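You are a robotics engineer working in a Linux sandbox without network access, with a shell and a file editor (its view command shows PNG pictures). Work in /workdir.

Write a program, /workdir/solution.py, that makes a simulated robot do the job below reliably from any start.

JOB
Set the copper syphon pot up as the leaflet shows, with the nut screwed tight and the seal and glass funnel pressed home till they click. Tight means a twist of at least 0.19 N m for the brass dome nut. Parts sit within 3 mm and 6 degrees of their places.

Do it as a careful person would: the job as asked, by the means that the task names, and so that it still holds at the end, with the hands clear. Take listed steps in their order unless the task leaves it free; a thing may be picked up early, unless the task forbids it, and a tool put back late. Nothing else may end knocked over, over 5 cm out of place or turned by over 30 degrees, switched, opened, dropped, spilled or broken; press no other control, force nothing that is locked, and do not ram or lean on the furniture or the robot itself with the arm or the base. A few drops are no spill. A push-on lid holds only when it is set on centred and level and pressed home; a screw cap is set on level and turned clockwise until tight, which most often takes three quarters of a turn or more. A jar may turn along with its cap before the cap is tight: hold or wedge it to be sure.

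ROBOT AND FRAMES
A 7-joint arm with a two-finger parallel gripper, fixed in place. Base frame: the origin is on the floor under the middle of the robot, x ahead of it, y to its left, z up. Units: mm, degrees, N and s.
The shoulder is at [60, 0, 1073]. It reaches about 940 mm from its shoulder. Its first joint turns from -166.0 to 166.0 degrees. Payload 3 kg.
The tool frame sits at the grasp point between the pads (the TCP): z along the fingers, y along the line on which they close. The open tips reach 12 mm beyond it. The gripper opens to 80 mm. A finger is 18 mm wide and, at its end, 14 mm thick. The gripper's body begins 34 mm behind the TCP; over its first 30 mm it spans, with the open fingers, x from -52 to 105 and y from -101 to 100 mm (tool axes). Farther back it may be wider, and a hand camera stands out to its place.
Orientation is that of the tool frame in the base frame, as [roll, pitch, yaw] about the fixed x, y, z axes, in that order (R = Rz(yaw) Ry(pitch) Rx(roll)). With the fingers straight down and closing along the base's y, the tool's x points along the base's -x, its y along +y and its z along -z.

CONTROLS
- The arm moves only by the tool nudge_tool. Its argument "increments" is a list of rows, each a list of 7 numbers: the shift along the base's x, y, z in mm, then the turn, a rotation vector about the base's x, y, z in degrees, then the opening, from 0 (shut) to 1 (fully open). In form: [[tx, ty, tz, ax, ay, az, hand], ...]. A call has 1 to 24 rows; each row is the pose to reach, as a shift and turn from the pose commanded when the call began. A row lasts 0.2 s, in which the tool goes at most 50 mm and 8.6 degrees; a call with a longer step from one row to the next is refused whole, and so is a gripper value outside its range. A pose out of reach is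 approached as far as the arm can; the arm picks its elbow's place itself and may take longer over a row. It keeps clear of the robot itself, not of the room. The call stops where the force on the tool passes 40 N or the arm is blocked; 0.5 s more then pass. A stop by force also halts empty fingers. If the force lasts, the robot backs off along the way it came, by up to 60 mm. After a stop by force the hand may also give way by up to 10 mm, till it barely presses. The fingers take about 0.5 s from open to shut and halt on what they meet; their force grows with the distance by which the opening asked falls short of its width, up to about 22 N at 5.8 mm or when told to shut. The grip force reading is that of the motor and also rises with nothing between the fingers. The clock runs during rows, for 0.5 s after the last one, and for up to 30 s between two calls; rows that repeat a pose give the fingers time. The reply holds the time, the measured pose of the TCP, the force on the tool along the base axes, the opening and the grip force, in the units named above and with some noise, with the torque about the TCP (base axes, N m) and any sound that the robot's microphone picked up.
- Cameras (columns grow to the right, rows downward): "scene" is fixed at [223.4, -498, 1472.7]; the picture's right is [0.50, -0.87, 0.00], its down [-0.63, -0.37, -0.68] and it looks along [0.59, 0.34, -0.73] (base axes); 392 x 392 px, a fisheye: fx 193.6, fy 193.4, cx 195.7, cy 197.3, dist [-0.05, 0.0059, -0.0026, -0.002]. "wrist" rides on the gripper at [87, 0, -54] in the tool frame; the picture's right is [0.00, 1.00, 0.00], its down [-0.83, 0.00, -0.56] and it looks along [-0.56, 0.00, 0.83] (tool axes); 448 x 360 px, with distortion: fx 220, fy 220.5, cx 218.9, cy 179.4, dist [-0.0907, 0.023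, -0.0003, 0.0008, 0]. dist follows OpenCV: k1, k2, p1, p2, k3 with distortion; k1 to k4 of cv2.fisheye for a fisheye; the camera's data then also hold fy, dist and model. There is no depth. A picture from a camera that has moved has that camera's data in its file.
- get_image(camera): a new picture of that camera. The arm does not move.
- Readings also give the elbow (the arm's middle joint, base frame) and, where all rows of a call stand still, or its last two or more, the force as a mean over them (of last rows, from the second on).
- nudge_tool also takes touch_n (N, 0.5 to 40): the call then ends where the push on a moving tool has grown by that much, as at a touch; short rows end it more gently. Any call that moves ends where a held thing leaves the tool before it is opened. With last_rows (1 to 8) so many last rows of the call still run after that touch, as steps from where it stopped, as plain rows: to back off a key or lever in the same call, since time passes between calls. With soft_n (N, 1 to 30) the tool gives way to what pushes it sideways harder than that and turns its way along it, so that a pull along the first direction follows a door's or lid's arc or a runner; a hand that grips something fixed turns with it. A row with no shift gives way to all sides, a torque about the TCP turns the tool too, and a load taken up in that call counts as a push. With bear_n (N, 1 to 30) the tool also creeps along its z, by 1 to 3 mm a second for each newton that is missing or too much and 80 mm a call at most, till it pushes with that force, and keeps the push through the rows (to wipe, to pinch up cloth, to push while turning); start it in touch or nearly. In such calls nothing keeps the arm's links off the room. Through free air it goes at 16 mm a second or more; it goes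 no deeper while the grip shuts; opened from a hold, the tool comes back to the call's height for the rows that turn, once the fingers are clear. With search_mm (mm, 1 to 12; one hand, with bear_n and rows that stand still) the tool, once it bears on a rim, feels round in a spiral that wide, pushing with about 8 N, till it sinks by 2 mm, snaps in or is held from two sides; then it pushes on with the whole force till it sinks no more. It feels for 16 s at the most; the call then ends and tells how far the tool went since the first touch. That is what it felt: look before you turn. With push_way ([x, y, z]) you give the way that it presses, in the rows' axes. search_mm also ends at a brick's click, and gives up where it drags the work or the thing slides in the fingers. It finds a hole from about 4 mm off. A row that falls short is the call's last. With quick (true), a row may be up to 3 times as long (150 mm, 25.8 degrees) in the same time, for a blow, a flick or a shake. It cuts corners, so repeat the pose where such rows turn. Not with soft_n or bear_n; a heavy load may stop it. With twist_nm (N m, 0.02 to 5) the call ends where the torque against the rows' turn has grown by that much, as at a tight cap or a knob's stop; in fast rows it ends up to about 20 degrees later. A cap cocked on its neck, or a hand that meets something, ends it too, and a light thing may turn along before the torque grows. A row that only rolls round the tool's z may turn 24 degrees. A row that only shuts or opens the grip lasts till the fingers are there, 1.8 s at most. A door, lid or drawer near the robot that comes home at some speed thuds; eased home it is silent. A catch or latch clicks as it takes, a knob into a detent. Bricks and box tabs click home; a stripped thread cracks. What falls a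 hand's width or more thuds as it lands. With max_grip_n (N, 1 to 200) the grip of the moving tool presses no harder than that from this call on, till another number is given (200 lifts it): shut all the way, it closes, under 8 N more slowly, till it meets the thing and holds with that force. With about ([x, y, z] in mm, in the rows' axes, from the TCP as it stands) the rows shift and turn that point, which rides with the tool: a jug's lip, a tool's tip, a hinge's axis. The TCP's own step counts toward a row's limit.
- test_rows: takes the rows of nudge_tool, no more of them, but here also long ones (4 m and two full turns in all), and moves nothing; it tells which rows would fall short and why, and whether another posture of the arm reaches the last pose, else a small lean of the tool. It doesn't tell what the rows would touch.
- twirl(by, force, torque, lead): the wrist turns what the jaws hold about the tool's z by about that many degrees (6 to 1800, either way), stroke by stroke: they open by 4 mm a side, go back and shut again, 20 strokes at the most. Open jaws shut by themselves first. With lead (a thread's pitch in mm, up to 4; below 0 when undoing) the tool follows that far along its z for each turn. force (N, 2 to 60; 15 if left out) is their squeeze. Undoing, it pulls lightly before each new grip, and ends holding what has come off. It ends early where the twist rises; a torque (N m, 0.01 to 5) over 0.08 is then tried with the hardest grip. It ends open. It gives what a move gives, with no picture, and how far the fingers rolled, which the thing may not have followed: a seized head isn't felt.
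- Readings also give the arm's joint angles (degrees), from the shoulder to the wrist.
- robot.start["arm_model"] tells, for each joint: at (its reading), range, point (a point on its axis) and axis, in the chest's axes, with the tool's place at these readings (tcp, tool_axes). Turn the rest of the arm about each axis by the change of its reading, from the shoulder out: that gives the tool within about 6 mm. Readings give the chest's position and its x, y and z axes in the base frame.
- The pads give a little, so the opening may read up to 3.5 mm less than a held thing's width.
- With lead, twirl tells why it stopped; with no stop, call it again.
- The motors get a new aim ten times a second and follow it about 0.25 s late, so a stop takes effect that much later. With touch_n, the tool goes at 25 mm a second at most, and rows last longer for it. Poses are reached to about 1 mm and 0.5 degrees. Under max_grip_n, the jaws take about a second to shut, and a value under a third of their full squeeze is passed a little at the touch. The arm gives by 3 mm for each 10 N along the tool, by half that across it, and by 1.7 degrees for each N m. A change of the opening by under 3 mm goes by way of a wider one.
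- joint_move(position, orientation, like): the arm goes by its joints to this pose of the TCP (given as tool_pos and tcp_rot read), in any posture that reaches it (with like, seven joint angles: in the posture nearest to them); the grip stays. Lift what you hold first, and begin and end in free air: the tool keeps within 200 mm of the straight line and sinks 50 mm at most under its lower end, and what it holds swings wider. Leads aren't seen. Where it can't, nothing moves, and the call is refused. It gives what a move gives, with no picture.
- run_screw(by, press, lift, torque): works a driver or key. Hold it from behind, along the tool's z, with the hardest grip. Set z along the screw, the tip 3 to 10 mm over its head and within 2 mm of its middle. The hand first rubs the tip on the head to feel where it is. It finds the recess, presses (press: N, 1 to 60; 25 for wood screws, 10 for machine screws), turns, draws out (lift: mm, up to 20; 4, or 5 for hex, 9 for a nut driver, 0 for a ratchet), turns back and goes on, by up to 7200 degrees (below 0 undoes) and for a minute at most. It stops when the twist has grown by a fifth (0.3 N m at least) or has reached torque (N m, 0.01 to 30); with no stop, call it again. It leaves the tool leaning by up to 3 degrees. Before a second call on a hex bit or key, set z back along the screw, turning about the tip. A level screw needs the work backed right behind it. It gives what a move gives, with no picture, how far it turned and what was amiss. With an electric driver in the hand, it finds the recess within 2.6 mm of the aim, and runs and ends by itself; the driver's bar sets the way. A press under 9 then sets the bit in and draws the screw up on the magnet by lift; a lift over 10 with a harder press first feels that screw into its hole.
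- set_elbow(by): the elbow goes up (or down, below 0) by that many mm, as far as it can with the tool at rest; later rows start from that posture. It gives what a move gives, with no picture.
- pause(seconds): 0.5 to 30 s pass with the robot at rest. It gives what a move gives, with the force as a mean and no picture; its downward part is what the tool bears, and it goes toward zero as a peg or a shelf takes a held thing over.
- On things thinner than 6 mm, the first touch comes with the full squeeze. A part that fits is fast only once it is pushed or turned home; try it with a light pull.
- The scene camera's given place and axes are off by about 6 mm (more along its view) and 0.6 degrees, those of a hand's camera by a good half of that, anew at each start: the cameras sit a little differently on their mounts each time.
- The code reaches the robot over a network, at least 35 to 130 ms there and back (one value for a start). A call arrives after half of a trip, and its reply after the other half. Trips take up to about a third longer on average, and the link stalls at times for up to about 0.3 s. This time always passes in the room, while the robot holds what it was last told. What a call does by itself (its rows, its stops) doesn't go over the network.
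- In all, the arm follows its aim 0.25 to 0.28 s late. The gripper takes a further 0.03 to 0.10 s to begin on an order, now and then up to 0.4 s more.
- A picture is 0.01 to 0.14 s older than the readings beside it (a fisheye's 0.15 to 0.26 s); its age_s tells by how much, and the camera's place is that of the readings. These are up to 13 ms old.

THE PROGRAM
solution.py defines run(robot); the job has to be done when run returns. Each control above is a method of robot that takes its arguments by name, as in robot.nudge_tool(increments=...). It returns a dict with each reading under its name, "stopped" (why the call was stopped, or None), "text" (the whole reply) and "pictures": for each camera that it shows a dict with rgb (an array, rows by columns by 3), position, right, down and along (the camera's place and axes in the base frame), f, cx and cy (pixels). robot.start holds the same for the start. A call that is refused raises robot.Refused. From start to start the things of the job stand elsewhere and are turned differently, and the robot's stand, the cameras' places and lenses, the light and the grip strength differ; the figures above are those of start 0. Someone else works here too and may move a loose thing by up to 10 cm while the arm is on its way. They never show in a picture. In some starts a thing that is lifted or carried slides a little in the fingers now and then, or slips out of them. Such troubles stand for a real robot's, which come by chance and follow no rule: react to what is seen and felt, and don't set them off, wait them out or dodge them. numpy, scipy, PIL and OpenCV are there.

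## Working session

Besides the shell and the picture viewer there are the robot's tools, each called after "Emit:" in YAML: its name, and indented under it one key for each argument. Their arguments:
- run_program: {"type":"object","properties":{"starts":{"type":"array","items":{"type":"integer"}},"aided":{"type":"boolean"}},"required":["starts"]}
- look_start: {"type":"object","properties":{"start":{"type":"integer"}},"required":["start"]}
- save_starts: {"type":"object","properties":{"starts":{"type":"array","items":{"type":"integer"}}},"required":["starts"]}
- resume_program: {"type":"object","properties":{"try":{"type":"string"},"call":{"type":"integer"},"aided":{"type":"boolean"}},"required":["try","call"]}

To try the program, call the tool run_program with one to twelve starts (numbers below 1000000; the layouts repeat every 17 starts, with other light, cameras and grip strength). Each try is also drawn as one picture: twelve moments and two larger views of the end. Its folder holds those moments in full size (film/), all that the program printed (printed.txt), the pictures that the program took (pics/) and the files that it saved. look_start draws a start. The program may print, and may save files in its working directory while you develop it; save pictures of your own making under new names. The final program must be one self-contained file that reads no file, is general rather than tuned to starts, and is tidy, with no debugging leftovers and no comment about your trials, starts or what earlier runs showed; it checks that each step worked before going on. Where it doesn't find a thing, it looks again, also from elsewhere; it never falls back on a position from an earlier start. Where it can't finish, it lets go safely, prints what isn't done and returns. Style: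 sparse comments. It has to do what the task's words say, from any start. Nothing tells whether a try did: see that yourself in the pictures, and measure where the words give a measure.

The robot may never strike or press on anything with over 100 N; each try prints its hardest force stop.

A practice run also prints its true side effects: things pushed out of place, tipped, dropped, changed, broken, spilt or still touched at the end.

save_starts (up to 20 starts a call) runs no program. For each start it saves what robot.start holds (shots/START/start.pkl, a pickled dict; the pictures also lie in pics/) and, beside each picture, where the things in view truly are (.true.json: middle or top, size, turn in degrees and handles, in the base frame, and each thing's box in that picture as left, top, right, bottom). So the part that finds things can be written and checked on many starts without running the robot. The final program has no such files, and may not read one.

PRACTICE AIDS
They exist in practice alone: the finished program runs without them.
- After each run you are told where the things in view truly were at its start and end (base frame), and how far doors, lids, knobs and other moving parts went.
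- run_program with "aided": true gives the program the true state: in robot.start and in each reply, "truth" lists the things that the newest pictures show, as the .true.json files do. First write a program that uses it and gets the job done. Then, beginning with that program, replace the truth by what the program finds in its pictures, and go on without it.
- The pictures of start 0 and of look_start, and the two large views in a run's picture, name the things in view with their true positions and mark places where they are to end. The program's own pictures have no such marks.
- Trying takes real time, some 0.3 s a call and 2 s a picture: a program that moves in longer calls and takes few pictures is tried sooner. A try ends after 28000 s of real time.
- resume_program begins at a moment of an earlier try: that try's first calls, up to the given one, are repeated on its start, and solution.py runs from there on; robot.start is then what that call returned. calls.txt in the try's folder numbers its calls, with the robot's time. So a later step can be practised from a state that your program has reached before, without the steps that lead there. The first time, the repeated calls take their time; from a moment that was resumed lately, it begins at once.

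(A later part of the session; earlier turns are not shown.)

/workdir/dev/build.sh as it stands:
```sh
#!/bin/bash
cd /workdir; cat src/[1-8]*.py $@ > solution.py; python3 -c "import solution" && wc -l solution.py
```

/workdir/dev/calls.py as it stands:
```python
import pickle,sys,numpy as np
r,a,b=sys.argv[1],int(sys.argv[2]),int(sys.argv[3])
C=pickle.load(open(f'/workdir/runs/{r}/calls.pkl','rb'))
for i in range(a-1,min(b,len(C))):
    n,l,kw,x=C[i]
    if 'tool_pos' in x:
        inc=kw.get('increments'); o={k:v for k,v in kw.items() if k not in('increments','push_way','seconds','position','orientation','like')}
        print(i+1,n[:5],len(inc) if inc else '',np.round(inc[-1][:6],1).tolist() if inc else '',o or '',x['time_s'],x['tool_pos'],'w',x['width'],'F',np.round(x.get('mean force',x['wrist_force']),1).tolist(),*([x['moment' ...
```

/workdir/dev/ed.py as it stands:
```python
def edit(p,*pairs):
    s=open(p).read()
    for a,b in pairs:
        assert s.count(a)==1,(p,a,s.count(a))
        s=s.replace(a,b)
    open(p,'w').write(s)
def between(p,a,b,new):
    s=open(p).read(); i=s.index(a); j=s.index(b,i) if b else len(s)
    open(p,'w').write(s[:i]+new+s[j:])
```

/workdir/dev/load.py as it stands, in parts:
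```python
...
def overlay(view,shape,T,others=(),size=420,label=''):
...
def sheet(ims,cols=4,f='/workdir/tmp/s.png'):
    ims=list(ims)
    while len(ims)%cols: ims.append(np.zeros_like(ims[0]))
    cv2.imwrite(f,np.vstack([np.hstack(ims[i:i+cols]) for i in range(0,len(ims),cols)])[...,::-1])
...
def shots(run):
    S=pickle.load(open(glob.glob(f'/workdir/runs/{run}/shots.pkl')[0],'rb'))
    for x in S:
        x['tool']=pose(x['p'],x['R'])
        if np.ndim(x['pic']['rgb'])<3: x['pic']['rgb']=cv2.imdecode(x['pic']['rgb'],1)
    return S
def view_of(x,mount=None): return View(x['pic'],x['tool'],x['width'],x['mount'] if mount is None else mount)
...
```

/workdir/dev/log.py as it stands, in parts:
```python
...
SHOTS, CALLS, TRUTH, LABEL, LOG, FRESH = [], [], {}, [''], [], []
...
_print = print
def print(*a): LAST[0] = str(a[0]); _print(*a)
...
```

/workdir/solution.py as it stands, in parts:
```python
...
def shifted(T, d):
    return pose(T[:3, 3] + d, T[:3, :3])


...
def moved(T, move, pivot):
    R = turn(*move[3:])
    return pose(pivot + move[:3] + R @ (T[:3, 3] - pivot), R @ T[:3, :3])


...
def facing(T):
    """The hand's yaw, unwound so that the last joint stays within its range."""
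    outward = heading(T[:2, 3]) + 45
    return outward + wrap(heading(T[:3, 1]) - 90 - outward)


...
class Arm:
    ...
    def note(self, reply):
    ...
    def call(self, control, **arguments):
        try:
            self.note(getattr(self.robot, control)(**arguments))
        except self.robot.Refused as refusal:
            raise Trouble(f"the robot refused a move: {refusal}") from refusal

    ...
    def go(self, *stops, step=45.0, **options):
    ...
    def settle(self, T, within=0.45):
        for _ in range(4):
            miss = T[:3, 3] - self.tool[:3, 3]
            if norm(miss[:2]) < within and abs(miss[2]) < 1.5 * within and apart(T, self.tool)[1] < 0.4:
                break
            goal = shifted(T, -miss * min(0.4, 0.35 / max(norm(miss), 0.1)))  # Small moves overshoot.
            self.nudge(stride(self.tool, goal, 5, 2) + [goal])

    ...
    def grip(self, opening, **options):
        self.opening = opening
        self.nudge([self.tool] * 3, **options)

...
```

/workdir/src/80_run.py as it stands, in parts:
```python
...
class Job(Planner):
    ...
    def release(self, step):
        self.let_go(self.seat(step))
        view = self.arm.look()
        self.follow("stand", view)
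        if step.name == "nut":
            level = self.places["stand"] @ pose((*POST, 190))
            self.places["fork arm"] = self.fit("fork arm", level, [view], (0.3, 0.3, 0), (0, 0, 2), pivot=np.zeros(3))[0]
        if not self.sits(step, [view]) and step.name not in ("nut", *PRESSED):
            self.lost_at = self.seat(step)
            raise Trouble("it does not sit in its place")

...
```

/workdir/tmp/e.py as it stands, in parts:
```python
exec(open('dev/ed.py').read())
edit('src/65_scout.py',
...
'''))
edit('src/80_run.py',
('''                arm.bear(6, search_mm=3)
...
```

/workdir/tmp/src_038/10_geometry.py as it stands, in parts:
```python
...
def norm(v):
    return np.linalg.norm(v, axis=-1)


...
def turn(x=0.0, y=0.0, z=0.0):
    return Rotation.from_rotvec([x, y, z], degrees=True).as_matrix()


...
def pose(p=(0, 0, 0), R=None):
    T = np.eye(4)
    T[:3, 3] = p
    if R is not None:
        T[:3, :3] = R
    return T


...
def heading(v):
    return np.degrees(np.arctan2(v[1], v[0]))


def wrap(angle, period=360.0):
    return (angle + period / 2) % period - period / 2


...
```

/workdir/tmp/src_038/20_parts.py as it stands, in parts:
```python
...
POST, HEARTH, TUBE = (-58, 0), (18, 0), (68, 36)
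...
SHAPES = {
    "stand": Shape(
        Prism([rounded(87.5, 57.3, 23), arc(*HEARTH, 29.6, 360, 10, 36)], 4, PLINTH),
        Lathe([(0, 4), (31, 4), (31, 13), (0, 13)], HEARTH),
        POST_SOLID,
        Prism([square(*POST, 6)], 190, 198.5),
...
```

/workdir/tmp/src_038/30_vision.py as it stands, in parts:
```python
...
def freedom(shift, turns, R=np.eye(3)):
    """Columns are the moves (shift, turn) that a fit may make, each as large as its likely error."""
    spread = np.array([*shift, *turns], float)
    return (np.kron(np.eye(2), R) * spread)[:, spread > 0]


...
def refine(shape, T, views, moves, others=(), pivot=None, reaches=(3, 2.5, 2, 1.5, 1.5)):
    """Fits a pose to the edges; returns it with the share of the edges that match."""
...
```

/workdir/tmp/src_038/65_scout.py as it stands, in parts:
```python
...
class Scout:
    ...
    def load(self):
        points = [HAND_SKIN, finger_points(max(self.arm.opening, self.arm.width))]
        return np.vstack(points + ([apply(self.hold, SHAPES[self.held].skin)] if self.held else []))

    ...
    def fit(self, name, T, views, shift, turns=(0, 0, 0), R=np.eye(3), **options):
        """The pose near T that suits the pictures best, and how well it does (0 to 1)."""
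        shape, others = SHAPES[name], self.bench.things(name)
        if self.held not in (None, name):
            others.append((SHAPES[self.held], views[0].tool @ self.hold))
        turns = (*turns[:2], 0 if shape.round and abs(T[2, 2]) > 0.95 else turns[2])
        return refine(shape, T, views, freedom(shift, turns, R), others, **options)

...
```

```bash
cd /workdir && cat > dev/t_tilt.py <<'E'
exec(open('/workdir/dev/load.py').read())
ims=[]
for f in sorted(sum((glob.glob(f'/workdir/runs/{r}*/shots.pkl') for r in sys.argv[1:]),[])):
    run=f.split('/')[3]; S=shots(run); X=[x for x in S if x['name'].startswith('stirrer')]
    if len(X)<4: continue
    a=X[0]['truth']['stirrer']; x=next(x for x in X if x['held']); b=x['truth']['stirrer']; v=view_of(x)
    T=v.tool@x['hold']; e=T[:3,0]; true=np.sign((np.array(b['centre'])-a['centre'])@e)*b['tilt']
    others=[(SHAPES[n],P) for n,P in x['places'].items()]; sh=SHAPES['stirrer']; res=[]
    for t in np.arange(-6,6.1,1.5):
        U,q=refine(sh,T@pose(R=turn(y=t)),[v],freedom((0.3,1,0),(0.7,0.7,1),T[:3,:3]),others,pivot=np.zeros(3),reaches=(4,3,2,1.5))
        res.append((q,np.degrees(np.arcsin(U[:3,2]@e))))
    q,t=max(res); print(run[4:],'true',true,f'best {t:.1f}',' '.join(f'{100*q:.0f}' for q,_ in res))
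    if run[-2:] in('67','80','81','78'): ims.append(overlay(v,sh,T@pose(R=turn(y=true)),others,label=run))
sheet(ims)
E
python3 dev/t_tilt.py 038 039
```

```text
start66 true -0.0 best -3.2 66 67 68 66 65 63 60 56 51
start67 true 4.0 best 3.1 39 43 47 50 54 55 60 59 57
start68 true 3.0 best -1.5 52 56 58 61 59 58 57 52 49
start69 true -0.0 best 4.5 71 70 70 70 71 72 72 72 71
start70 true 0.0 best 6.0 0 0 0 0 0 0 0 0 0
start71 true 0.0 best -0.2 44 51 55 57 59 58 58 58 55
start76 true 4.0 best 4.2 45 49 55 58 59 61 61 62 61
start78 true -2.0 best -0.0 57 64 67 70 71 69 68 64 63
start72 true 0.0 best 6.0 0 0 0 0 0 0 0 0 0
start73 true -3.0 best -3.0 55 61 64 63 62 60 56 51 48
start74 true -0.0 best 0.0 43 49 54 57 59 57 57 56 50
start75 true 0.0 best 2.9 46 52 59 63 65 67 67 64 62
start77 true 0.0 best -1.3 60 64 68 72 71 69 64 60 55
start79 true -0.0 best 6.0 0 0 0 0 0 0 0 0 0
start80 true -5.0 best -2.8 58 60 63 62 61 61 57 52 48
start81 true 0.0 best -0.3 56 62 64 67 69 66 63 60 59
start82 true 0.0 best 6.0 60 62 65 66 67 67 68 72 73
start83 true 0.0 best -1.5 58 60 61 63 63 62 61 58 54
start84 true -0.0 best 5.8 41 46 51 55 55 57 57 56 57
start85 true 0.0 best -1.3 59 62 66 70 69 67 66 62 61
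```

View /workdir/tmp/s.png

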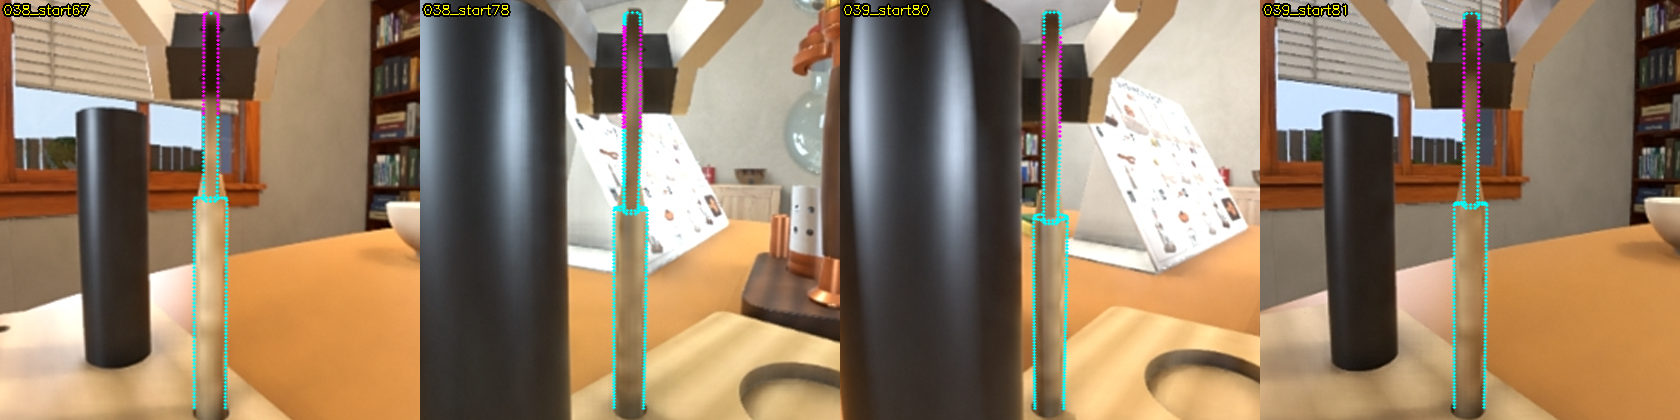

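```bash
cd /workdir && cp solution.py tmp/sol_039.py && cat > dev/x_stir.py <<'E'


def run(robot):
    arm = Arm.__new__(Arm); arm.robot, arm.holding, arm.clicks = robot, False, 0
    arm.note(robot.pause(seconds=0.5)); arm.opening = 22
    def truth():
        r = robot.get_image(camera="wrist"); t = [t for t in r['truth'] if 'stirrer' in t['name']]
        return t[0] if t else None
    t0 = truth(); c0 = np.array(t0['centre']); A = arm.tool.copy(); pivot = A[:3, 3] + 8 * A[:3, 2]
    B = moved(A, np.array([0, 0, 0, 0, 0, 38.]), pivot)
    def rep():
        t = truth(); e = turn(z=facing(arm.tool)).T @ (np.array(t['centre']) - c0)
        return f"{t['tilt']}({e[0]:.0f},{e[1]:.0f})", e, t
    def fast(): arm.grip(0)
    def soft(): arm.grip(0, max_grip_n=3); arm.grip(0)
    def steps():
        rows = arm.rows([arm.tool] * 8)
        for r, w in zip(rows, np.linspace(19, 4.5, 8)): r[6] = float(w / 80)
        arm.opening = 4.5; arm.call('nudge_tool', increments=rows)
    def partial(): arm.grip(6.5)
    k = 0
    for variant in (fast, soft, steps, partial):
        out = []
        for n in range(8):
            T = (A, B)[k % 2]; k += 1
            T = shifted(T, turn(z=facing(T)) @ np.r_[np.random.uniform(-1, 1, 2), 0])
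            arm.go(T); arm.settle(T)
            variant(); a = rep()[0]; w = arm.width
            arm.grip(22, max_grip_n=200); b = rep()[0]
            arm.grip(0); c, e, t = rep()
            out.append(f'{a} w{w:.0f} {b} {c}')
            if t['tilt'] > 1: arm.go(shifted(arm.tool, turn(z=facing(arm.tool)) @ (-1.7 * e[0], 0, 0)), step=2)
            arm.grip(22)
        print(variant.__name__, ' | '.join(out))
E
dev/build.sh dev/x_stir.py; sed -n 433,437p runs/039_start80/calls.txt | cut -c1-150
```

```text
1696 solution.py
433 954.9 s nudge_tool
434 955.8 s nudge_tool
435 957.2 s nudge_tool
436 958.5 s nudge_tool
437 959.9 s nudge_tool
```

Emit:
resume_program:
  try: "039_start80"
  call: 434
  aided: true

```text
start 80: the program ran to its end; ended at 1125 s after 350 calls; force stops 0; side effects: none; picture: runs/040_start80/film.png
truly, at the start (base frame, mm): copper spirit burner middle [638.0, 379.0, 769.0], turned -44.0 degrees; white wick holder middle [393.0, 687.0, 775.0], turned -40.0 degrees; steel snuffer middle [398.0, 413.0, 761.0], turned -39.0 degrees; steel windscreen middle [698.0, 267.0, 777.0], turned -71.0 degrees; copper fork arm middle [314.0, 582.0, 754.0], turned -46.0 degrees; collared glass globe middle [463.0, 656.0, 818.0], turned -40.0 degrees; white cloth filter middle [337.0, 742.0, 803.0], turned -40.0 degrees; copper syphon lid middle [753.0, 370.0, 764.0], turned -41.0 degrees; round handled stirrer middle [459.0, 722.0, 823.0], turned -40.0 degrees; brass dome nut middle [429.0, 463.0, 761.0], turned -64.0 degrees; red rubber seal middle [526.0, 324.0, 760.0], turned -68.0 degrees
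truly, at the end (base frame, mm): copper spirit burner middle [534.0, 487.0, 791.0], turned 105.0 degrees; steel windscreen middle [586.0, 506.0, 798.0], turned -84.0 degrees; copper fork arm middle [321.0, 575.0, 754.0], turned -43.0 degrees; collared glass globe middle [463.0, 657.0, 818.0], turned -45.0 degrees; white cloth filter middle [717.0, 488.0, 764.0], turned 146.0 degrees; copper syphon lid middle [755.0, 369.0, 764.0], turned -49.0 degrees; round handled stirrer middle [461.0, 725.0, 823.0], turned -42.0 degrees; brass dome nut middle [346.0, 493.0, 761.0], turned -62.0 degrees; red rubber seal middle [611.0, 496.0, 807.0], turned -94.0 degrees; small glass funnel middle [643.0, 513.0, 790.0], turned 84.0 degrees; walnut syphon stand middle [526.0, 496.0, 854.0], turned -49.0 degrees; leaflet middle [884.0, 501.0, 883.0], turned -51.0 degrees; beech drying board middle [427.0, 707.0, 810.0], turned -42.0 degrees
fast 0(0,0) w0 0(0,0) 0(0,0) | 0(0,0) w0 0(0,0) 0(0,0) | 0(0,0) w0 0(0,0) 0(0,0) | 0(0,0) w0 0(0,0) 0(0,0) | 0(0,0) w0 0(0,0) 0(0,0) | 0(0,0) w0 0(0,0) 0(0,0) | 0(0,0) w0 0(0,0) 0(0,0) | 0(0,0) w0 0(0,0) 0(0,0)
soft 0(0,0) w0 0(0,0) 0(0,0) | 0(0,0) w0 0(0,0) 0(0,0) | 0(0,0) w0 0(0,0) 0(0,0) | 0(0,0) w0 0(0,0) 0(0,0) | 0(0,0) w0 0(0,0) 0(0,0) | 0(0,0) w0 0(0,0) 0(0,0) | 0(0,0) w0 0(0,0) 0(0,0) | 0(0,0) w0 0(0,0) 0(0,0)
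steps 0(0,0) w6 0(0,0) 0(0,0) | 0(0,0) w6 0(0,0) 0(0,0) | 0(0,0) w5 0(0,0) 0(0,0) | 0(0,0) w4 0(0,0) 0(0,0) | 0(0,0) w6 0(0,0) 0(0,0) | 0(0,0) w6 0(0,0) 0(0,0) | 0(0,0) w6 0(0,0) 0(0,0) | 0(0,0) w6 0(0,0) 0(0,0)
partial 0(0,0) w6 0(0,0) 0(0,0) | 0(0,0) w6 0(0,0) 0(0,0) | 0(0,0) w6 0(0,0) 0(0,0) | 0(0,0) w6 0(0,0) 0(0,0) | 0(0,0) w6 0(0,0) 0(0,0) | 0(0,0) w6 0(0,0) 0(0,0) | 0(0,0) w6 0(0,0) 0(0,0) | 0(0,0) w6 0(0,0) 0(0,0)
```

```bash
cd /workdir && cat > dev/t_fork.py <<'E'
exec(open('/workdir/dev/load.py').read())
for f in sorted(sum((glob.glob(f'/workdir/runs/{r}*/shots.pkl') for r in sys.argv[1:]),[])):
    run=f.split('/')[3]; S=shots(run); out=[]
    if not any(x['name']=='globe place' for x in S): continue
    for x in ([x for x in S if x['name']=='nut place'][-1],next(x for x in S if x['name']=='globe place')):
        v=view_of(x); level=x['places']['stand']@pose((*POST,190)); others=[(SHAPES[n],P) for n,P in x['places'].items() if n!='fork arm']
        if x['held']: others.append((SHAPES[x['held']],v.tool@x['hold']))
        fits=[refine(SHAPES['fork arm'],level@pose(R=turn(z=s)),[v],freedom((0.3,0.3,0),(0,0,2)),others,pivot=np.zeros(3)) for s in (0,-2.5,2.5)]
        y=x['truth']['fork arm']['yaw']; out.append(f"rel {y-x['truth']['stand']['yaw']:+.0f} "+' '.join(f"{heading(T[:3,0])-y:+.1f}/{100*q:.0f}" for T,q in fits))
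    print(run[9:],*out,sep=' | ')
E
python3 dev/t_fork.py 037_start54 037_start64 038 039
```

```text
54 | rel -2 +0.7/63 +0.7/63 +3.3/26 | rel -2 +0.7/45 +0.7/45 +0.8/46
64 | rel -2 -0.1/72 -0.1/73 +2.4/23 | rel -2 +0.5/50 +0.4/49 +0.6/50
66 | rel -2 +0.6/74 +0.5/74 +3.7/20 | rel -2 +0.9/51 +0.9/51 +1.0/50
67 | rel -3 +0.5/74 +0.5/74 +4.1/20 | rel -3 +1.0/60 +1.0/60 +1.2/58
68 | rel -2 +0.7/66 +0.6/66 +2.7/25 | rel -2 +1.3/49 +1.3/49 +1.4/49
69 | rel -1 -0.0/64 -0.0/64 +3.7/23 | rel -1 +0.5/53 +0.3/52 +0.5/53
70 | rel -2 +0.5/71 +0.4/71 +3.9/21 | rel -2 +0.4/58 +0.3/58 +0.4/57
71 | rel -2 +0.5/68 +0.5/68 +5.1/19 | rel -2 +0.4/61 +0.4/62 +7.0/17
76 | rel -1 +0.1/70 +0.0/70 +2.1/31 | rel -1 +0.2/55 +0.1/55 +0.3/53
78 | rel -2 +0.2/68 +0.1/68 +3.2/23 | rel -2 +1.0/54 +0.9/55 +1.1/54
72 | rel -2 +0.2/72 +0.1/72 +2.5/31 | rel -2 -0.1/58 -0.1/57 +0.2/55
73 | rel -2 +0.6/66 +0.6/66 +3.6/25 | rel -2 +0.7/58 +0.7/58 +0.8/58
74 | rel -2 +0.4/68 +0.3/67 +4.6/19 | rel -2 +0.4/56 +0.4/57 +1.4/26
75 | rel -2 +0.3/66 +0.1/68 +4.8/24 | rel -2 +0.4/54 +0.3/54 +6.8/18
77 | rel -2 +0.7/70 +0.7/70 +2.4/33 | rel -2 +1.2/54 +1.1/54 +1.4/53
79 | rel -1 -0.1/72 -0.1/73 +4.7/19 | rel -1 -0.2/60 -0.3/61 -0.1/61
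80 | rel -3 +0.3/75 +0.3/75 +4.7/18 | rel -3 +1.1/56 +1.1/57 +1.2/57
81 | rel -1 -0.1/73 -0.2/73 +3.0/25 | rel -1 -0.0/57 -0.2/58 +0.1/57
82 | rel +3 -3.0/19 -4.7/18 -0.1/72 | rel +3 -0.5/57 -5.8/11 -0.4/56
83 | rel -3 +4.2/20 -0.4/70 +6.5/19 | rel -3 -0.7/67 -0.8/68 +5.9/16
84 | rel -1 +0.1/69 +0.0/69 +2.4/26 | rel -1 +0.4/53 +0.4/53 +0.5/53
85 | rel -2 +0.2/75 +0.2/75 +3.2/22 | rel -2 +0.6/59 +0.5/58 +0.9/56
```

```bash
cd /workdir && python3 - <<'E'
exec(open('dev/ed.py').read())
edit('src/80_run.py',
('''        if step.name == "nut":
            level = self.places["stand"] @ pose((*POST, 190))
            self.places["fork arm"] = self.fit("fork arm", level, [view], (0.3, 0.3, 0), (0, 0, 2), pivot=np.zeros(3))[0]
''','''        if step.name == "nut":  # It has pulled the fork arm level, and turned it within its play.
            fits = [self.fit("fork arm", self.places["stand"] @ pose((*POST, 190), turn(z=spin)), [view],
                             (0.3, 0.3, 0), (0, 0, 2), pivot=np.zeros(3)) for spin in (-2.5, 0, 2.5)]
            self.places["fork arm"] = max(fits, key=lambda fit: fit[1])[0]
'''))
E
cat > dev/x_stir.py <<'E'


_grip = Arm.grip
def experiment(arm, opening, **options):
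    if not (LABEL[0] == 'stirrer pick' and opening == 0): return _grip(arm, opening, **options)
    Arm.grip = _grip; robot = arm.robot._r
    def truth():
        r = robot.get_image(camera="wrist"); t = [t for t in r['truth'] if 'stirrer' in t['name']]
        return t[0] if t else None
    t0 = truth(); c0 = np.array(t0['centre']); A = arm.tool.copy(); pivot = A[:3, 3] + 8 * A[:3, 2]
    B = moved(A, np.array([0, 0, 0, 0, 0, 38. * np.sign(wrap(heading(A[:2, 3]) - facing(A)))]), pivot)
    def rep():
        t = truth(); e = turn(z=facing(arm.tool)).T @ (np.array(t['centre']) - c0)
        return f"{t['tilt']}" + (f"({e[0]:.0f},{e[1]:.0f})" if t['tilt'] else ''), e, t
    def fast(): arm.grip(0)
    def soft(): arm.grip(0, max_grip_n=3); arm.grip(0)
    def steps():
        rows = arm.rows([arm.tool] * 8)
        for r, w in zip(rows, np.linspace(19, 4.5, 8)): r[6] = float(w / 80)
        arm.opening = 4.5; arm.call('nudge_tool', increments=rows)
    def partial(): arm.grip(6.5)
    k = 0; out = {}
    for n in range(10):
        for variant in (fast, soft, steps, partial, fast):
            T = (A, B)[k % 2]; k += 1
            T = shifted(T, turn(z=facing(T)) @ np.r_[np.random.uniform(-1, 1, 2), 0])
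            arm.go(T); arm.settle(T)
            variant(); a = rep()[0]
            arm.grip(22, max_grip_n=200); b = rep()[0]
            arm.grip(0); c, e, t = rep()
            out.setdefault(variant.__name__, []).append(f'{a} {b} {c}')
            if t['tilt'] > 1: arm.go(shifted(arm.tool, turn(z=facing(arm.tool)) @ (-1.7 * e[0], 0, 0)), step=2)
            arm.grip(22)
    for v in out: _print(v, ' | '.join(out[v]))
    raise SystemError('done')
Arm.grip = experiment
E
dev/build.sh dev/log.py dev/x_stir.py
```

```text
1778 solution.py
```

Emit:
run_program:
  starts: [97,101]
  aided: true

```text
start 97: the program ran to its end; ended at 1505 s after 986 calls; force stops 0; side effects: none; picture: runs/041_start97/film.png
truly, at the start (base frame, mm): copper spirit burner middle [637.0, 379.0, 769.0], turned -44.0 degrees; white wick holder middle [392.0, 687.0, 775.0], turned -40.0 degrees; steel snuffer middle [398.0, 413.0, 761.0], turned -39.0 degrees; steel windscreen middle [698.0, 267.0, 777.0], turned -71.0 degrees; copper fork arm middle [314.0, 582.0, 754.0], turned -46.0 degrees; collared glass globe middle [463.0, 656.0, 818.0], turned -40.0 degrees; white cloth filter middle [337.0, 742.0, 803.0], turned -40.0 degrees; copper syphon lid middle [753.0, 370.0, 764.0], turned -41.0 degrees; round handled stirrer middle [459.0, 723.0, 823.0], turned -40.0 degrees; brass dome nut middle [429.0, 464.0, 761.0], turned -64.0 degrees; red rubber seal middle [526.0, 324.0, 760.0], turned -68.0 degrees; small glass funnel middle [407.0, 745.0, 877.0], turned -40.0 degrees; walnut syphon stand middle [535.0, 493.0, 854.0], turned -45.0 degrees
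truly, at the end (base frame, mm): copper fork arm middle [522.0, 502.0, 944.0], turned -50.0 degrees; collared glass globe middle [544.0, 477.0, 905.0], turned -74.0 degrees; white cloth filter middle [543.0, 477.0, 1025.0], turned -60.0 degrees; copper syphon lid middle [543.0, 478.0, 1089.0], turned -31.0 degrees; round handled stirrer middle [459.0, 722.0, 823.0], turned 33.0 degrees; brass dome nut middle [494.0, 535.0, 960.0], turned -94.0 degrees; red rubber seal middle [544.0, 477.0, 960.0], turned -58.0 degrees; small glass funnel middle [544.0, 477.0, 977.0], turned -62.0 degrees; beech drying board middle [421.0, 702.0, 810.0], turned -42.0 degrees; vacuum flask middle [678.0, 835.0, 876.0], turned -45.0 degrees; flask cup middle [678.0, 835.0, 982.0], turned -45.0 degrees; cream waste bowl middle [636.0, 1103.0, 784.0], turned -45.0 degrees
fast 1(0,0) 0 0 | 4(1,2) 5(1,2) 5(1,2) | 4(10,-1) 4(10,-1) 4(10,-1) | 1(1,0) 0 0 | 1(2,0) 0 0 | 5(2,-2) 0 0 | 1(-4,-0) 0 0 | 3(8,-3) 0 0 | 3(9,1) 4(10,1) 4(10,1) | 2(7,1) 0 0 | 2(8,-1) 2(5,-5) 1(5,-1) | 4(9,-1) 4(9,-1) 4(9,-1) | 2(3,0) 0 0 | 2(-1,-0) 0 0 | 3(4,-1) 4(5,-1) 4(5,-1) | 4(1,0) 4(2,1) 4(2,1) | 4(0,-1) 4(0,-1) 4(0,-1) | 3(-1,-1) 4(1,-1) 4(1,-1) | 4(1,1) 4(1,1) 4(1,1) | 5(2,-0) 4(2,-0) 5(2,-0)
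soft 0 0 0 | 1(6,1) 1(5,3) 1(5,0) | 1(1,0) 0 0 | 4(-7,-2) 4(-7,-2) 4(-7,-2) | 1(6,-1) 0 1(6,-2) | 4(9,-0) 4(10,-0) 4(10,-0) | 4(8,-2) 4(8,-2) 4(8,-2) | 4(4,-2) 4(4,-2) 4(4,-2) | 3(-1,1) 3(-1,1) 3(-1,1) | 4(0,-1) 4(0,-1) 4(0,-1)
steps 0 0 1(-1,-1) | 0 1(6,-3) 0 | 1(0,0) 0 0 | 2(6,-4) 0 1(6,-2) | 2(8,1) 0 0 | 1(5,-1) 0 1(5,-1) | 4(-6,-2) 4(-6,-3) 4(-6,-2) | 4(-2,1) 4(-1,2) 4(-2,1) | 4(0,-1) 4(0,-1) 4(0,-1) | 4(1,1) 4(1,1) 4(1,1)
partial 4(-5,-0) 4(-5,-0) 4(-5,-0) | 4(9,-0) 4(9,-0) 4(9,1) | 4(4,-0) 4(4,-0) 4(4,-0) | 0 0 0 | 4(10,-1) 4(10,-1) 4(10,-1) | 1(6,1) 0 0 | 4(3,-3) 4(3,-3) 2(3,-1) | 4(1,-2) 4(1,-2) 4(1,-1) | 4(0,0) 4(0,0) 4(0,0) | 3(0,-1) 3(0,-1) 3(0,-1)
Traceback (most recent call last):
  File "solution.py", line 1736, in run
    try: _run(Spy(robot))
         ~~~~^^^^^^^^^^^^
  File "solution.py", line 1655, in run
    job.do(step)
    ~~~~~~^^^^^^
  File "solution.py", line 1630, in do
    self.fetch(step)
    ~~~~~~~~~~^^^^^^
  File "solution.py", line 1377, in fetch
    self.pick(step)
    ~~~~~~~~~^^^^^^
  File "solution.py", line 1702, in g
    r = f(s, *a, **k)
  File "solution.py", line 1340, in pick
    arm.grip(0)
    ~~~~~~~~^^^
  File "solution.py", line 1777, in experiment
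    raise SystemError('done')
SystemError: done

start 101: the program ran to its end; ended at 803 s after 348 calls; force stops 0; side effects: vac globe broken; picture: runs/041_start101/film.png
truly, at the start (base frame, mm): copper spirit burner middle [630.0, 381.0, 769.0], turned -46.0 degrees; steel snuffer middle [441.0, 414.0, 761.0], turned -56.0 degrees; steel windscreen middle [687.0, 279.0, 777.0], turned -26.0 degrees; copper fork arm middle [314.0, 561.0, 754.0], turned -61.0 degrees; collared glass globe middle [384.0, 660.0, 818.0], turned -51.0 degrees; white cloth filter middle [276.0, 769.0, 803.0], turned -51.0 degrees; copper syphon lid middle [762.0, 377.0, 764.0], turned -39.0 degrees; brass dome nut middle [394.0, 465.0, 761.0], turned -73.0 degrees; red rubber seal middle [533.0, 304.0, 760.0], turned -59.0 degrees; small glass funnel middle [346.0, 758.0, 877.0], turned -51.0 degrees; walnut syphon stand middle [535.0, 493.0, 854.0], turned -45.0 degrees
truly, at the end (base frame, mm): copper spirit burner middle [547.0, 480.0, 782.0], turned 28.0 degrees; white wick holder middle [547.0, 480.0, 806.0], turned -30.0 degrees; steel snuffer middle [548.0, 480.0, 822.0], turned -6.0 degrees; steel windscreen middle [548.0, 480.0, 814.0], turned 37.0 degrees; copper fork arm middle [522.0, 503.0, 944.0], turned -48.0 degrees; collared glass globe middle [10785.0, 950.0, -60009.0], turned -40.0 degrees; white cloth filter middle [276.0, 769.0, 803.0], turned -51.0 degrees; copper syphon lid middle [762.0, 377.0, 764.0], turned -39.0 degrees; brass dome nut middle [493.0, 535.0, 960.0], turned -92.0 degrees; red rubber seal middle [533.0, 304.0, 760.0], turned -59.0 degrees; small glass funnel middle [346.0, 758.0, 877.0], turned -51.0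 degrees
globe: it slipped out of the fingers
globe: it is not found
globe: it is not found
globe: it is not found
globe: it is not found
globe: it is not found
Stopped: the globe would not go in its place. Not done: globe, seal, funnel, filter, lid, stirrer.
```

```bash
cd /workdir && r=runs/041_start101; sed -n "$(grep -n '== globe pick' $r/log.txt | head -1 | cut -d: -f1),\$p" $r/log.txt | cut -c1-220 | head -24; n=$(grep 'left the tool' $r/log.txt | head -1 | tr -d '[' | cut -d] -f1); python3 dev/calls.py 041_start101 $((n-12)) $((n+1)) | cut -c1-200; grep -h "left the tool" runs/0[34]*/log.txt | wc -l;  grep -B0 -h "REGROUP.*slipped" runs/0[234]*/log.txt | awk '{print $3}' | sort | uniq -c
```

```text
[225] == globe pick  t 549.10
[227]   shot 37
[228] see globe err [-0.5, -0.5, 0.0] tilt 0.0/0 q 0.65
[234]   shot 38
[236] picked 55.40 lean 15 yaw 63.82 q 0.52
[236] == globe place  t 567.30
[237]    nudge_tool {} [301.2, 494.1, 1014.7] F [0.7, 0.8, -0.6] w 0.00 stopped in row 10: the held thing left the tool; the commanded pose is crash 
[237] == globe REGROUP globe: it slipped out of the fingers t 574.30
[238] SEEK stand
[240]   shot 39
[243]   shot 40
[244] see lid err [0.3, 0.2, -0.4] tilt 0.0/0 q 0.76
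[244] see seal err [-0.1, 0.4, 0.0] tilt 0.0/0 q 0.73
[244] see stand err [-0.6, 0.0, 2.6] tilt 0.0/0 yaw -46.0/-46.0 q 0.70
[244] SEEK globe
[246]   shot 41
[249]   shot 42
[250] see board err [-0.6, 1.2, 0.0] tilt 0.0/0 yaw -51.6/-51.0 q 0.88
[250] see lid err [0.2, 1.1, -0.4] tilt 0.0/0 q 0.68
[250] see seal err [-0.7, 0.8, 0.0] tilt 0.0/0 q 0.74
[250] see globe NONE q 0.13
[250] sight globe 99 0.15 t0 h0 [-10529,-308,60815]; 0.13 t0 h0 [-10413,-447,60815]; 0.11 t0 h0 [-10408,-549,60815]; 0.10 t0 h0 [-10539,-362,60815]; 0.08 t0 h0 [-10457,-496,60815]
[253]   shot 43
[254] see board no truth q 0.88
226 nudge 9 [-115.5, 111.6, -88.4, 13.8, -5.8, -7.6]  554.9 [377.3, 645.5, 932.4] w 73.4 F [-0.2, -0.3, 0.6]  
227 pause    556.2 [377.4, 645.5, 932.4] w 73.4 F [-0.0, 0.1, -0.0]  
229 nudge 2 [-0.2, 1.0, -1.0, 0.3, -0.1, -0.0]  557.3 [377.1, 646.9, 930.9] w 73.4 F [0.5, -0.5, -0.5]  
230 nudge 11 [6.0, 11.9, -50.0, 0.0, 0.3, 0.0] {'touch_n': 4} 560.1 [383.1, 658.0, 880.2] w 73.4 F [0.0, -0.8, -0.4]  
231 nudge 2 [0.3, 1.3, -1.9, -0.4, -0.0, 0.0]  561.1 [383.3, 659.2, 878.2] w 73.4 F [1.2, -0.1, -0.5]  
232 nudge 2 [0.1, 0.2, -0.1, 0.4, -0.2, -0.0]  562.2 [383.7, 659.3, 878.1] w 73.4 F [-0.2, -1.5, 0.2]  
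233 nudge 3 [0.0, 0.0, 0.0, 0.0, 0.0, 0.0]  563.6 [383.6, 660.3, 878.8] w 55.4 F [0.3, -0.1, 0.2]  
234 pause    565.0 [383.6, 660.3, 878.8] w 55.4 F [0.2, 0.1, 0.0]  
236 nudge 8 [-0.1, -0.8, 59.2, -0.4, 0.0, 0.0]  567.3 [384.6, 659.4, 937.8] w 55.4 F [0.4, 0.5, -2.5]  
237 nudge 22 [50.9, -375.1, 89.1, 0.6, 0.2, -19.9]  574.3 [301.2, 494.1, 1014.7] w 0.0 F [0.7, 0.8, -0.6] stopped in row 10: the held thing left the tool; the command crash
238 nudge 3 [0.0, 0.0, 0.0, 0.0, 0.0, 0.0]  575.9 [302.0, 493.8, 1013.6] w 74.2 F [-0.0, 0.1, 0.2]  
11
     18 
      3 burner
      7 fork
      1 globe
      2 lid
      2 nut
      3 snuffer
      1 windscreen
```

View /workdir/runs/041_start101/film.png

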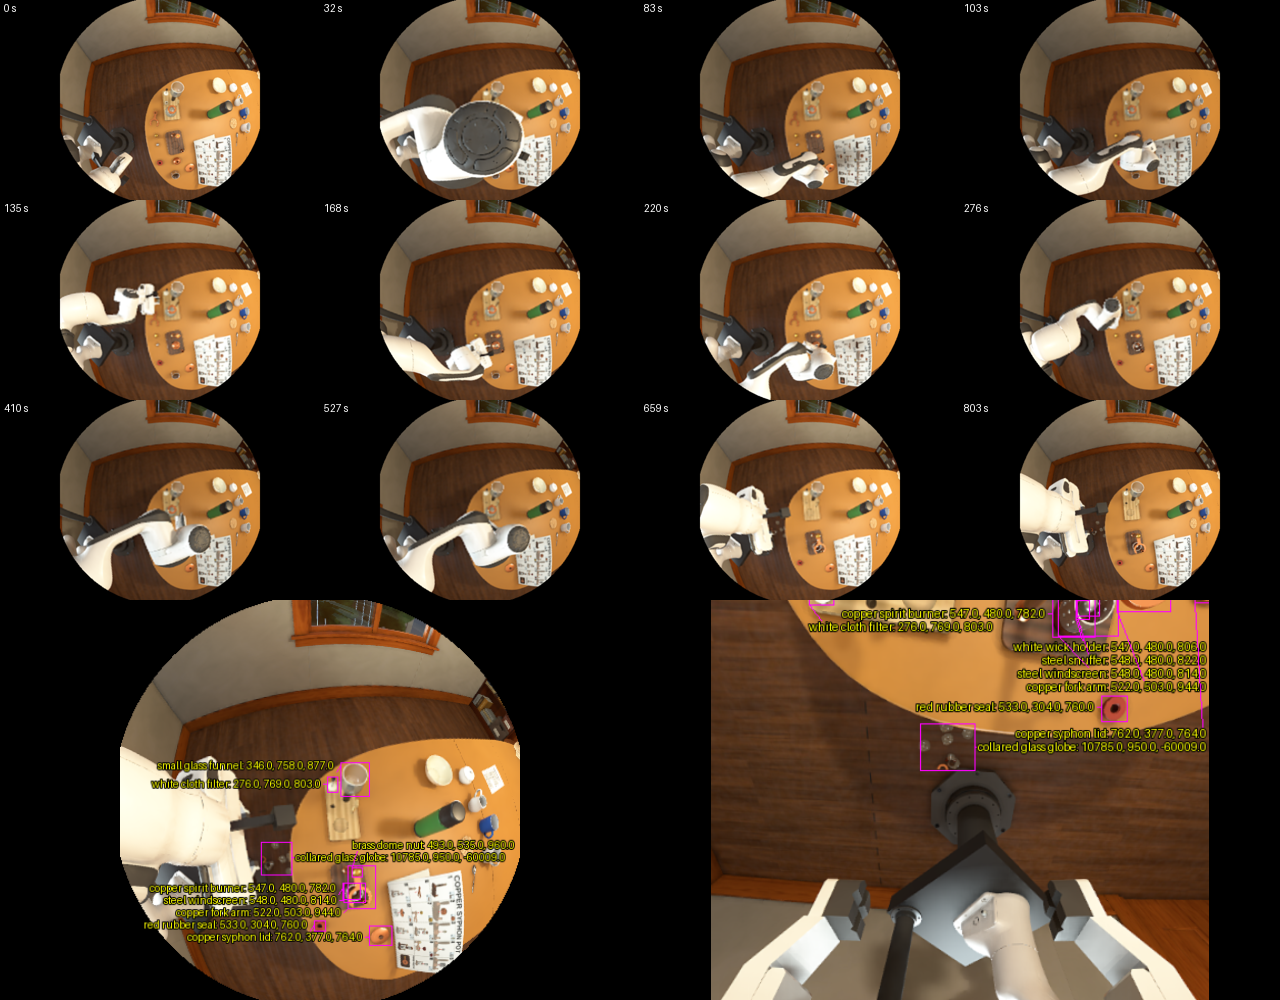

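```bash
cd /workdir && python3 - <<'E'
import pickle,glob,numpy as np
for f in sorted(glob.glob('runs/0[34]*/calls.pkl')):
    try: C=pickle.load(open(f,'rb'))
    except Exception: continue
    for i,(n,lab,kw,r) in enumerate(C):
        if 'left the tool' in (r.get('stopped') or ''):
            p=[c[3] for c in C[:i] if 'tool_pos' in c[3]][-1]; rows=np.array(kw['increments']); k=int(r['stopped'].split('row ')[1].split(':')[0])
            print(f.split('/')[1],lab,'from',np.round(p['tool_pos']),'to',np.round(r['tool_pos']),'row',k,'/',len(rows),'grip',p['grip_force'],'steps',np.linalg.norm(np.diff(np.r_[np.zeros((1,3)),rows[:k+1,:3]],axis=0),axis=1).round().astype(int)[-9:],r.get('heard'))
C=pickle.load(open('runs/041_start101/calls.pkl','rb')); print(C[236][3]['text'][:700]); print(np.round(C[236][2]['increments'])[:12,:3].tolist())
E
```

```text
034_start35 nut place from [424. 419. 810.] to [424. 419. 810.] row 1 / 14 grip 0.1 steps [ 8 21] None
034_start43 fork arm place from [326. 626. 808.] to [385. 504. 918.] row 9 / 19 grip 26.6 steps [14 21 26 30 33 34 33 30 26] None
034_start45 burner place from [623. 382. 814.] to [586. 428. 863.] row 22 / 22 grip 42.5 steps [4 4 4 4 4 5 5 5 5] None
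035_start48 nut pick from [431. 392. 810.] to [431. 391. 809.] row 2 / 2 grip 0.3 steps [1 0] None
037_start59 nut place from [497. 532. 963.] to [494. 530. 963.] row 2 / 2 grip 30.3 steps [0 0] None
037_start60 burner pick from [637. 380. 774.] to [637. 381. 814.] row 6 / 6 grip 22.0 steps [ 3  7 10 10  7  3] None
038_start71 fork arm pick from [344. 579. 763.] to [344. 580. 808.] row 6 / 6 grip 20.6 steps [ 3  8 11 11  8  3] None
039_start73 burner place from [570. 424. 865.] to [549. 481. 815.] row 22 / 22 grip 39.2 steps [ 2  2  2  1  1  0 14 25 14] None
039_start80 fork arm pick from [299. 599. 763.] to [299. 600. 808.] row 6 / 6 grip 25.0 steps [ 3  8 11 11  8  3] None
039_start85 snuffer place from [493. 339. 807.] to [505. 431. 855.] row 11 / 14 grip 33.7 steps [13 15 15 15 13 11  7  3 16] None
041_start101 globe place from [385. 659. 938.] to [ 301.  494. 1015.] row 10 / 22 grip 21.5 steps [23 28 31 32 31 28 23 15  6] crash
time_s: 574.3
tool_pos: [301.2, 494.1, 1014.7]
tcp_rot: [-179.9, 15.7, -116.0]
wrist_force: [0.7, 0.8, -0.6]
moment: [-0.05, 0.0, -0.03]
width: 0.0
grip_force: 15.6
joint angles: [36.0, -2.2, 28.0, 135.0, 1.7, 31.4, -1.2]
elbow: [85.7, 67.8, 1387.6]
joints allow a turn about the tool's z of: [120.0, -200.0]
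chest position: [0.0, 0.2, 1072.8]
chest axes: [[1.0, 0.0, 0.0], [0.0, 1.0, -0.0004], [0.0, 0.0004, 1.0]]
heard: crash
stopped in row 10: the held thing left the tool; the commanded pose is now the measured one
[[-2.0, -5.0, 2.0], [-8.0, -17.0, 8.0], [-18.0, -36.0, 17.0], [-29.0, -59.0, 27.0], [-42.0, -85.0, 39.0], [-55.0, -112.0, 51.0], [-68.0, -138.0, 63.0], [-79.0, -161.0, 74.0], [-89.0, -180.0, 83.0], [-95.0, -193.0, 88.0], [-97.0, -197.0, 90.0], [-93.0, -202.0, 90.0]]
```

```bash
cd /workdir && python3 - <<'E'
exec(open('/workdir/dev/load.py').read())
ims=[]
for run in ('041_start101','039_start84'):
    S=shots(run); x=next(x for x in S if x['held']=='globe'); v=view_of(x)
    ims.append(cv2.resize(v.rgb[::-1,::-1],None,fx=1.6,fy=1.6,interpolation=cv2.INTER_CUBIC)); print(x['hold'][:3,3],x['truth']['globe']['centre'],x['p'])
sheet(ims,2)
E
```

```text
[ 31.74   0.   112.41] [384.0, 660.0, 818.0] [383.6 660.3 878.8]
[ 30.55  -0.   111.8 ] [384.0, 660.0, 818.0] [383.9 660.3 877.9]
```

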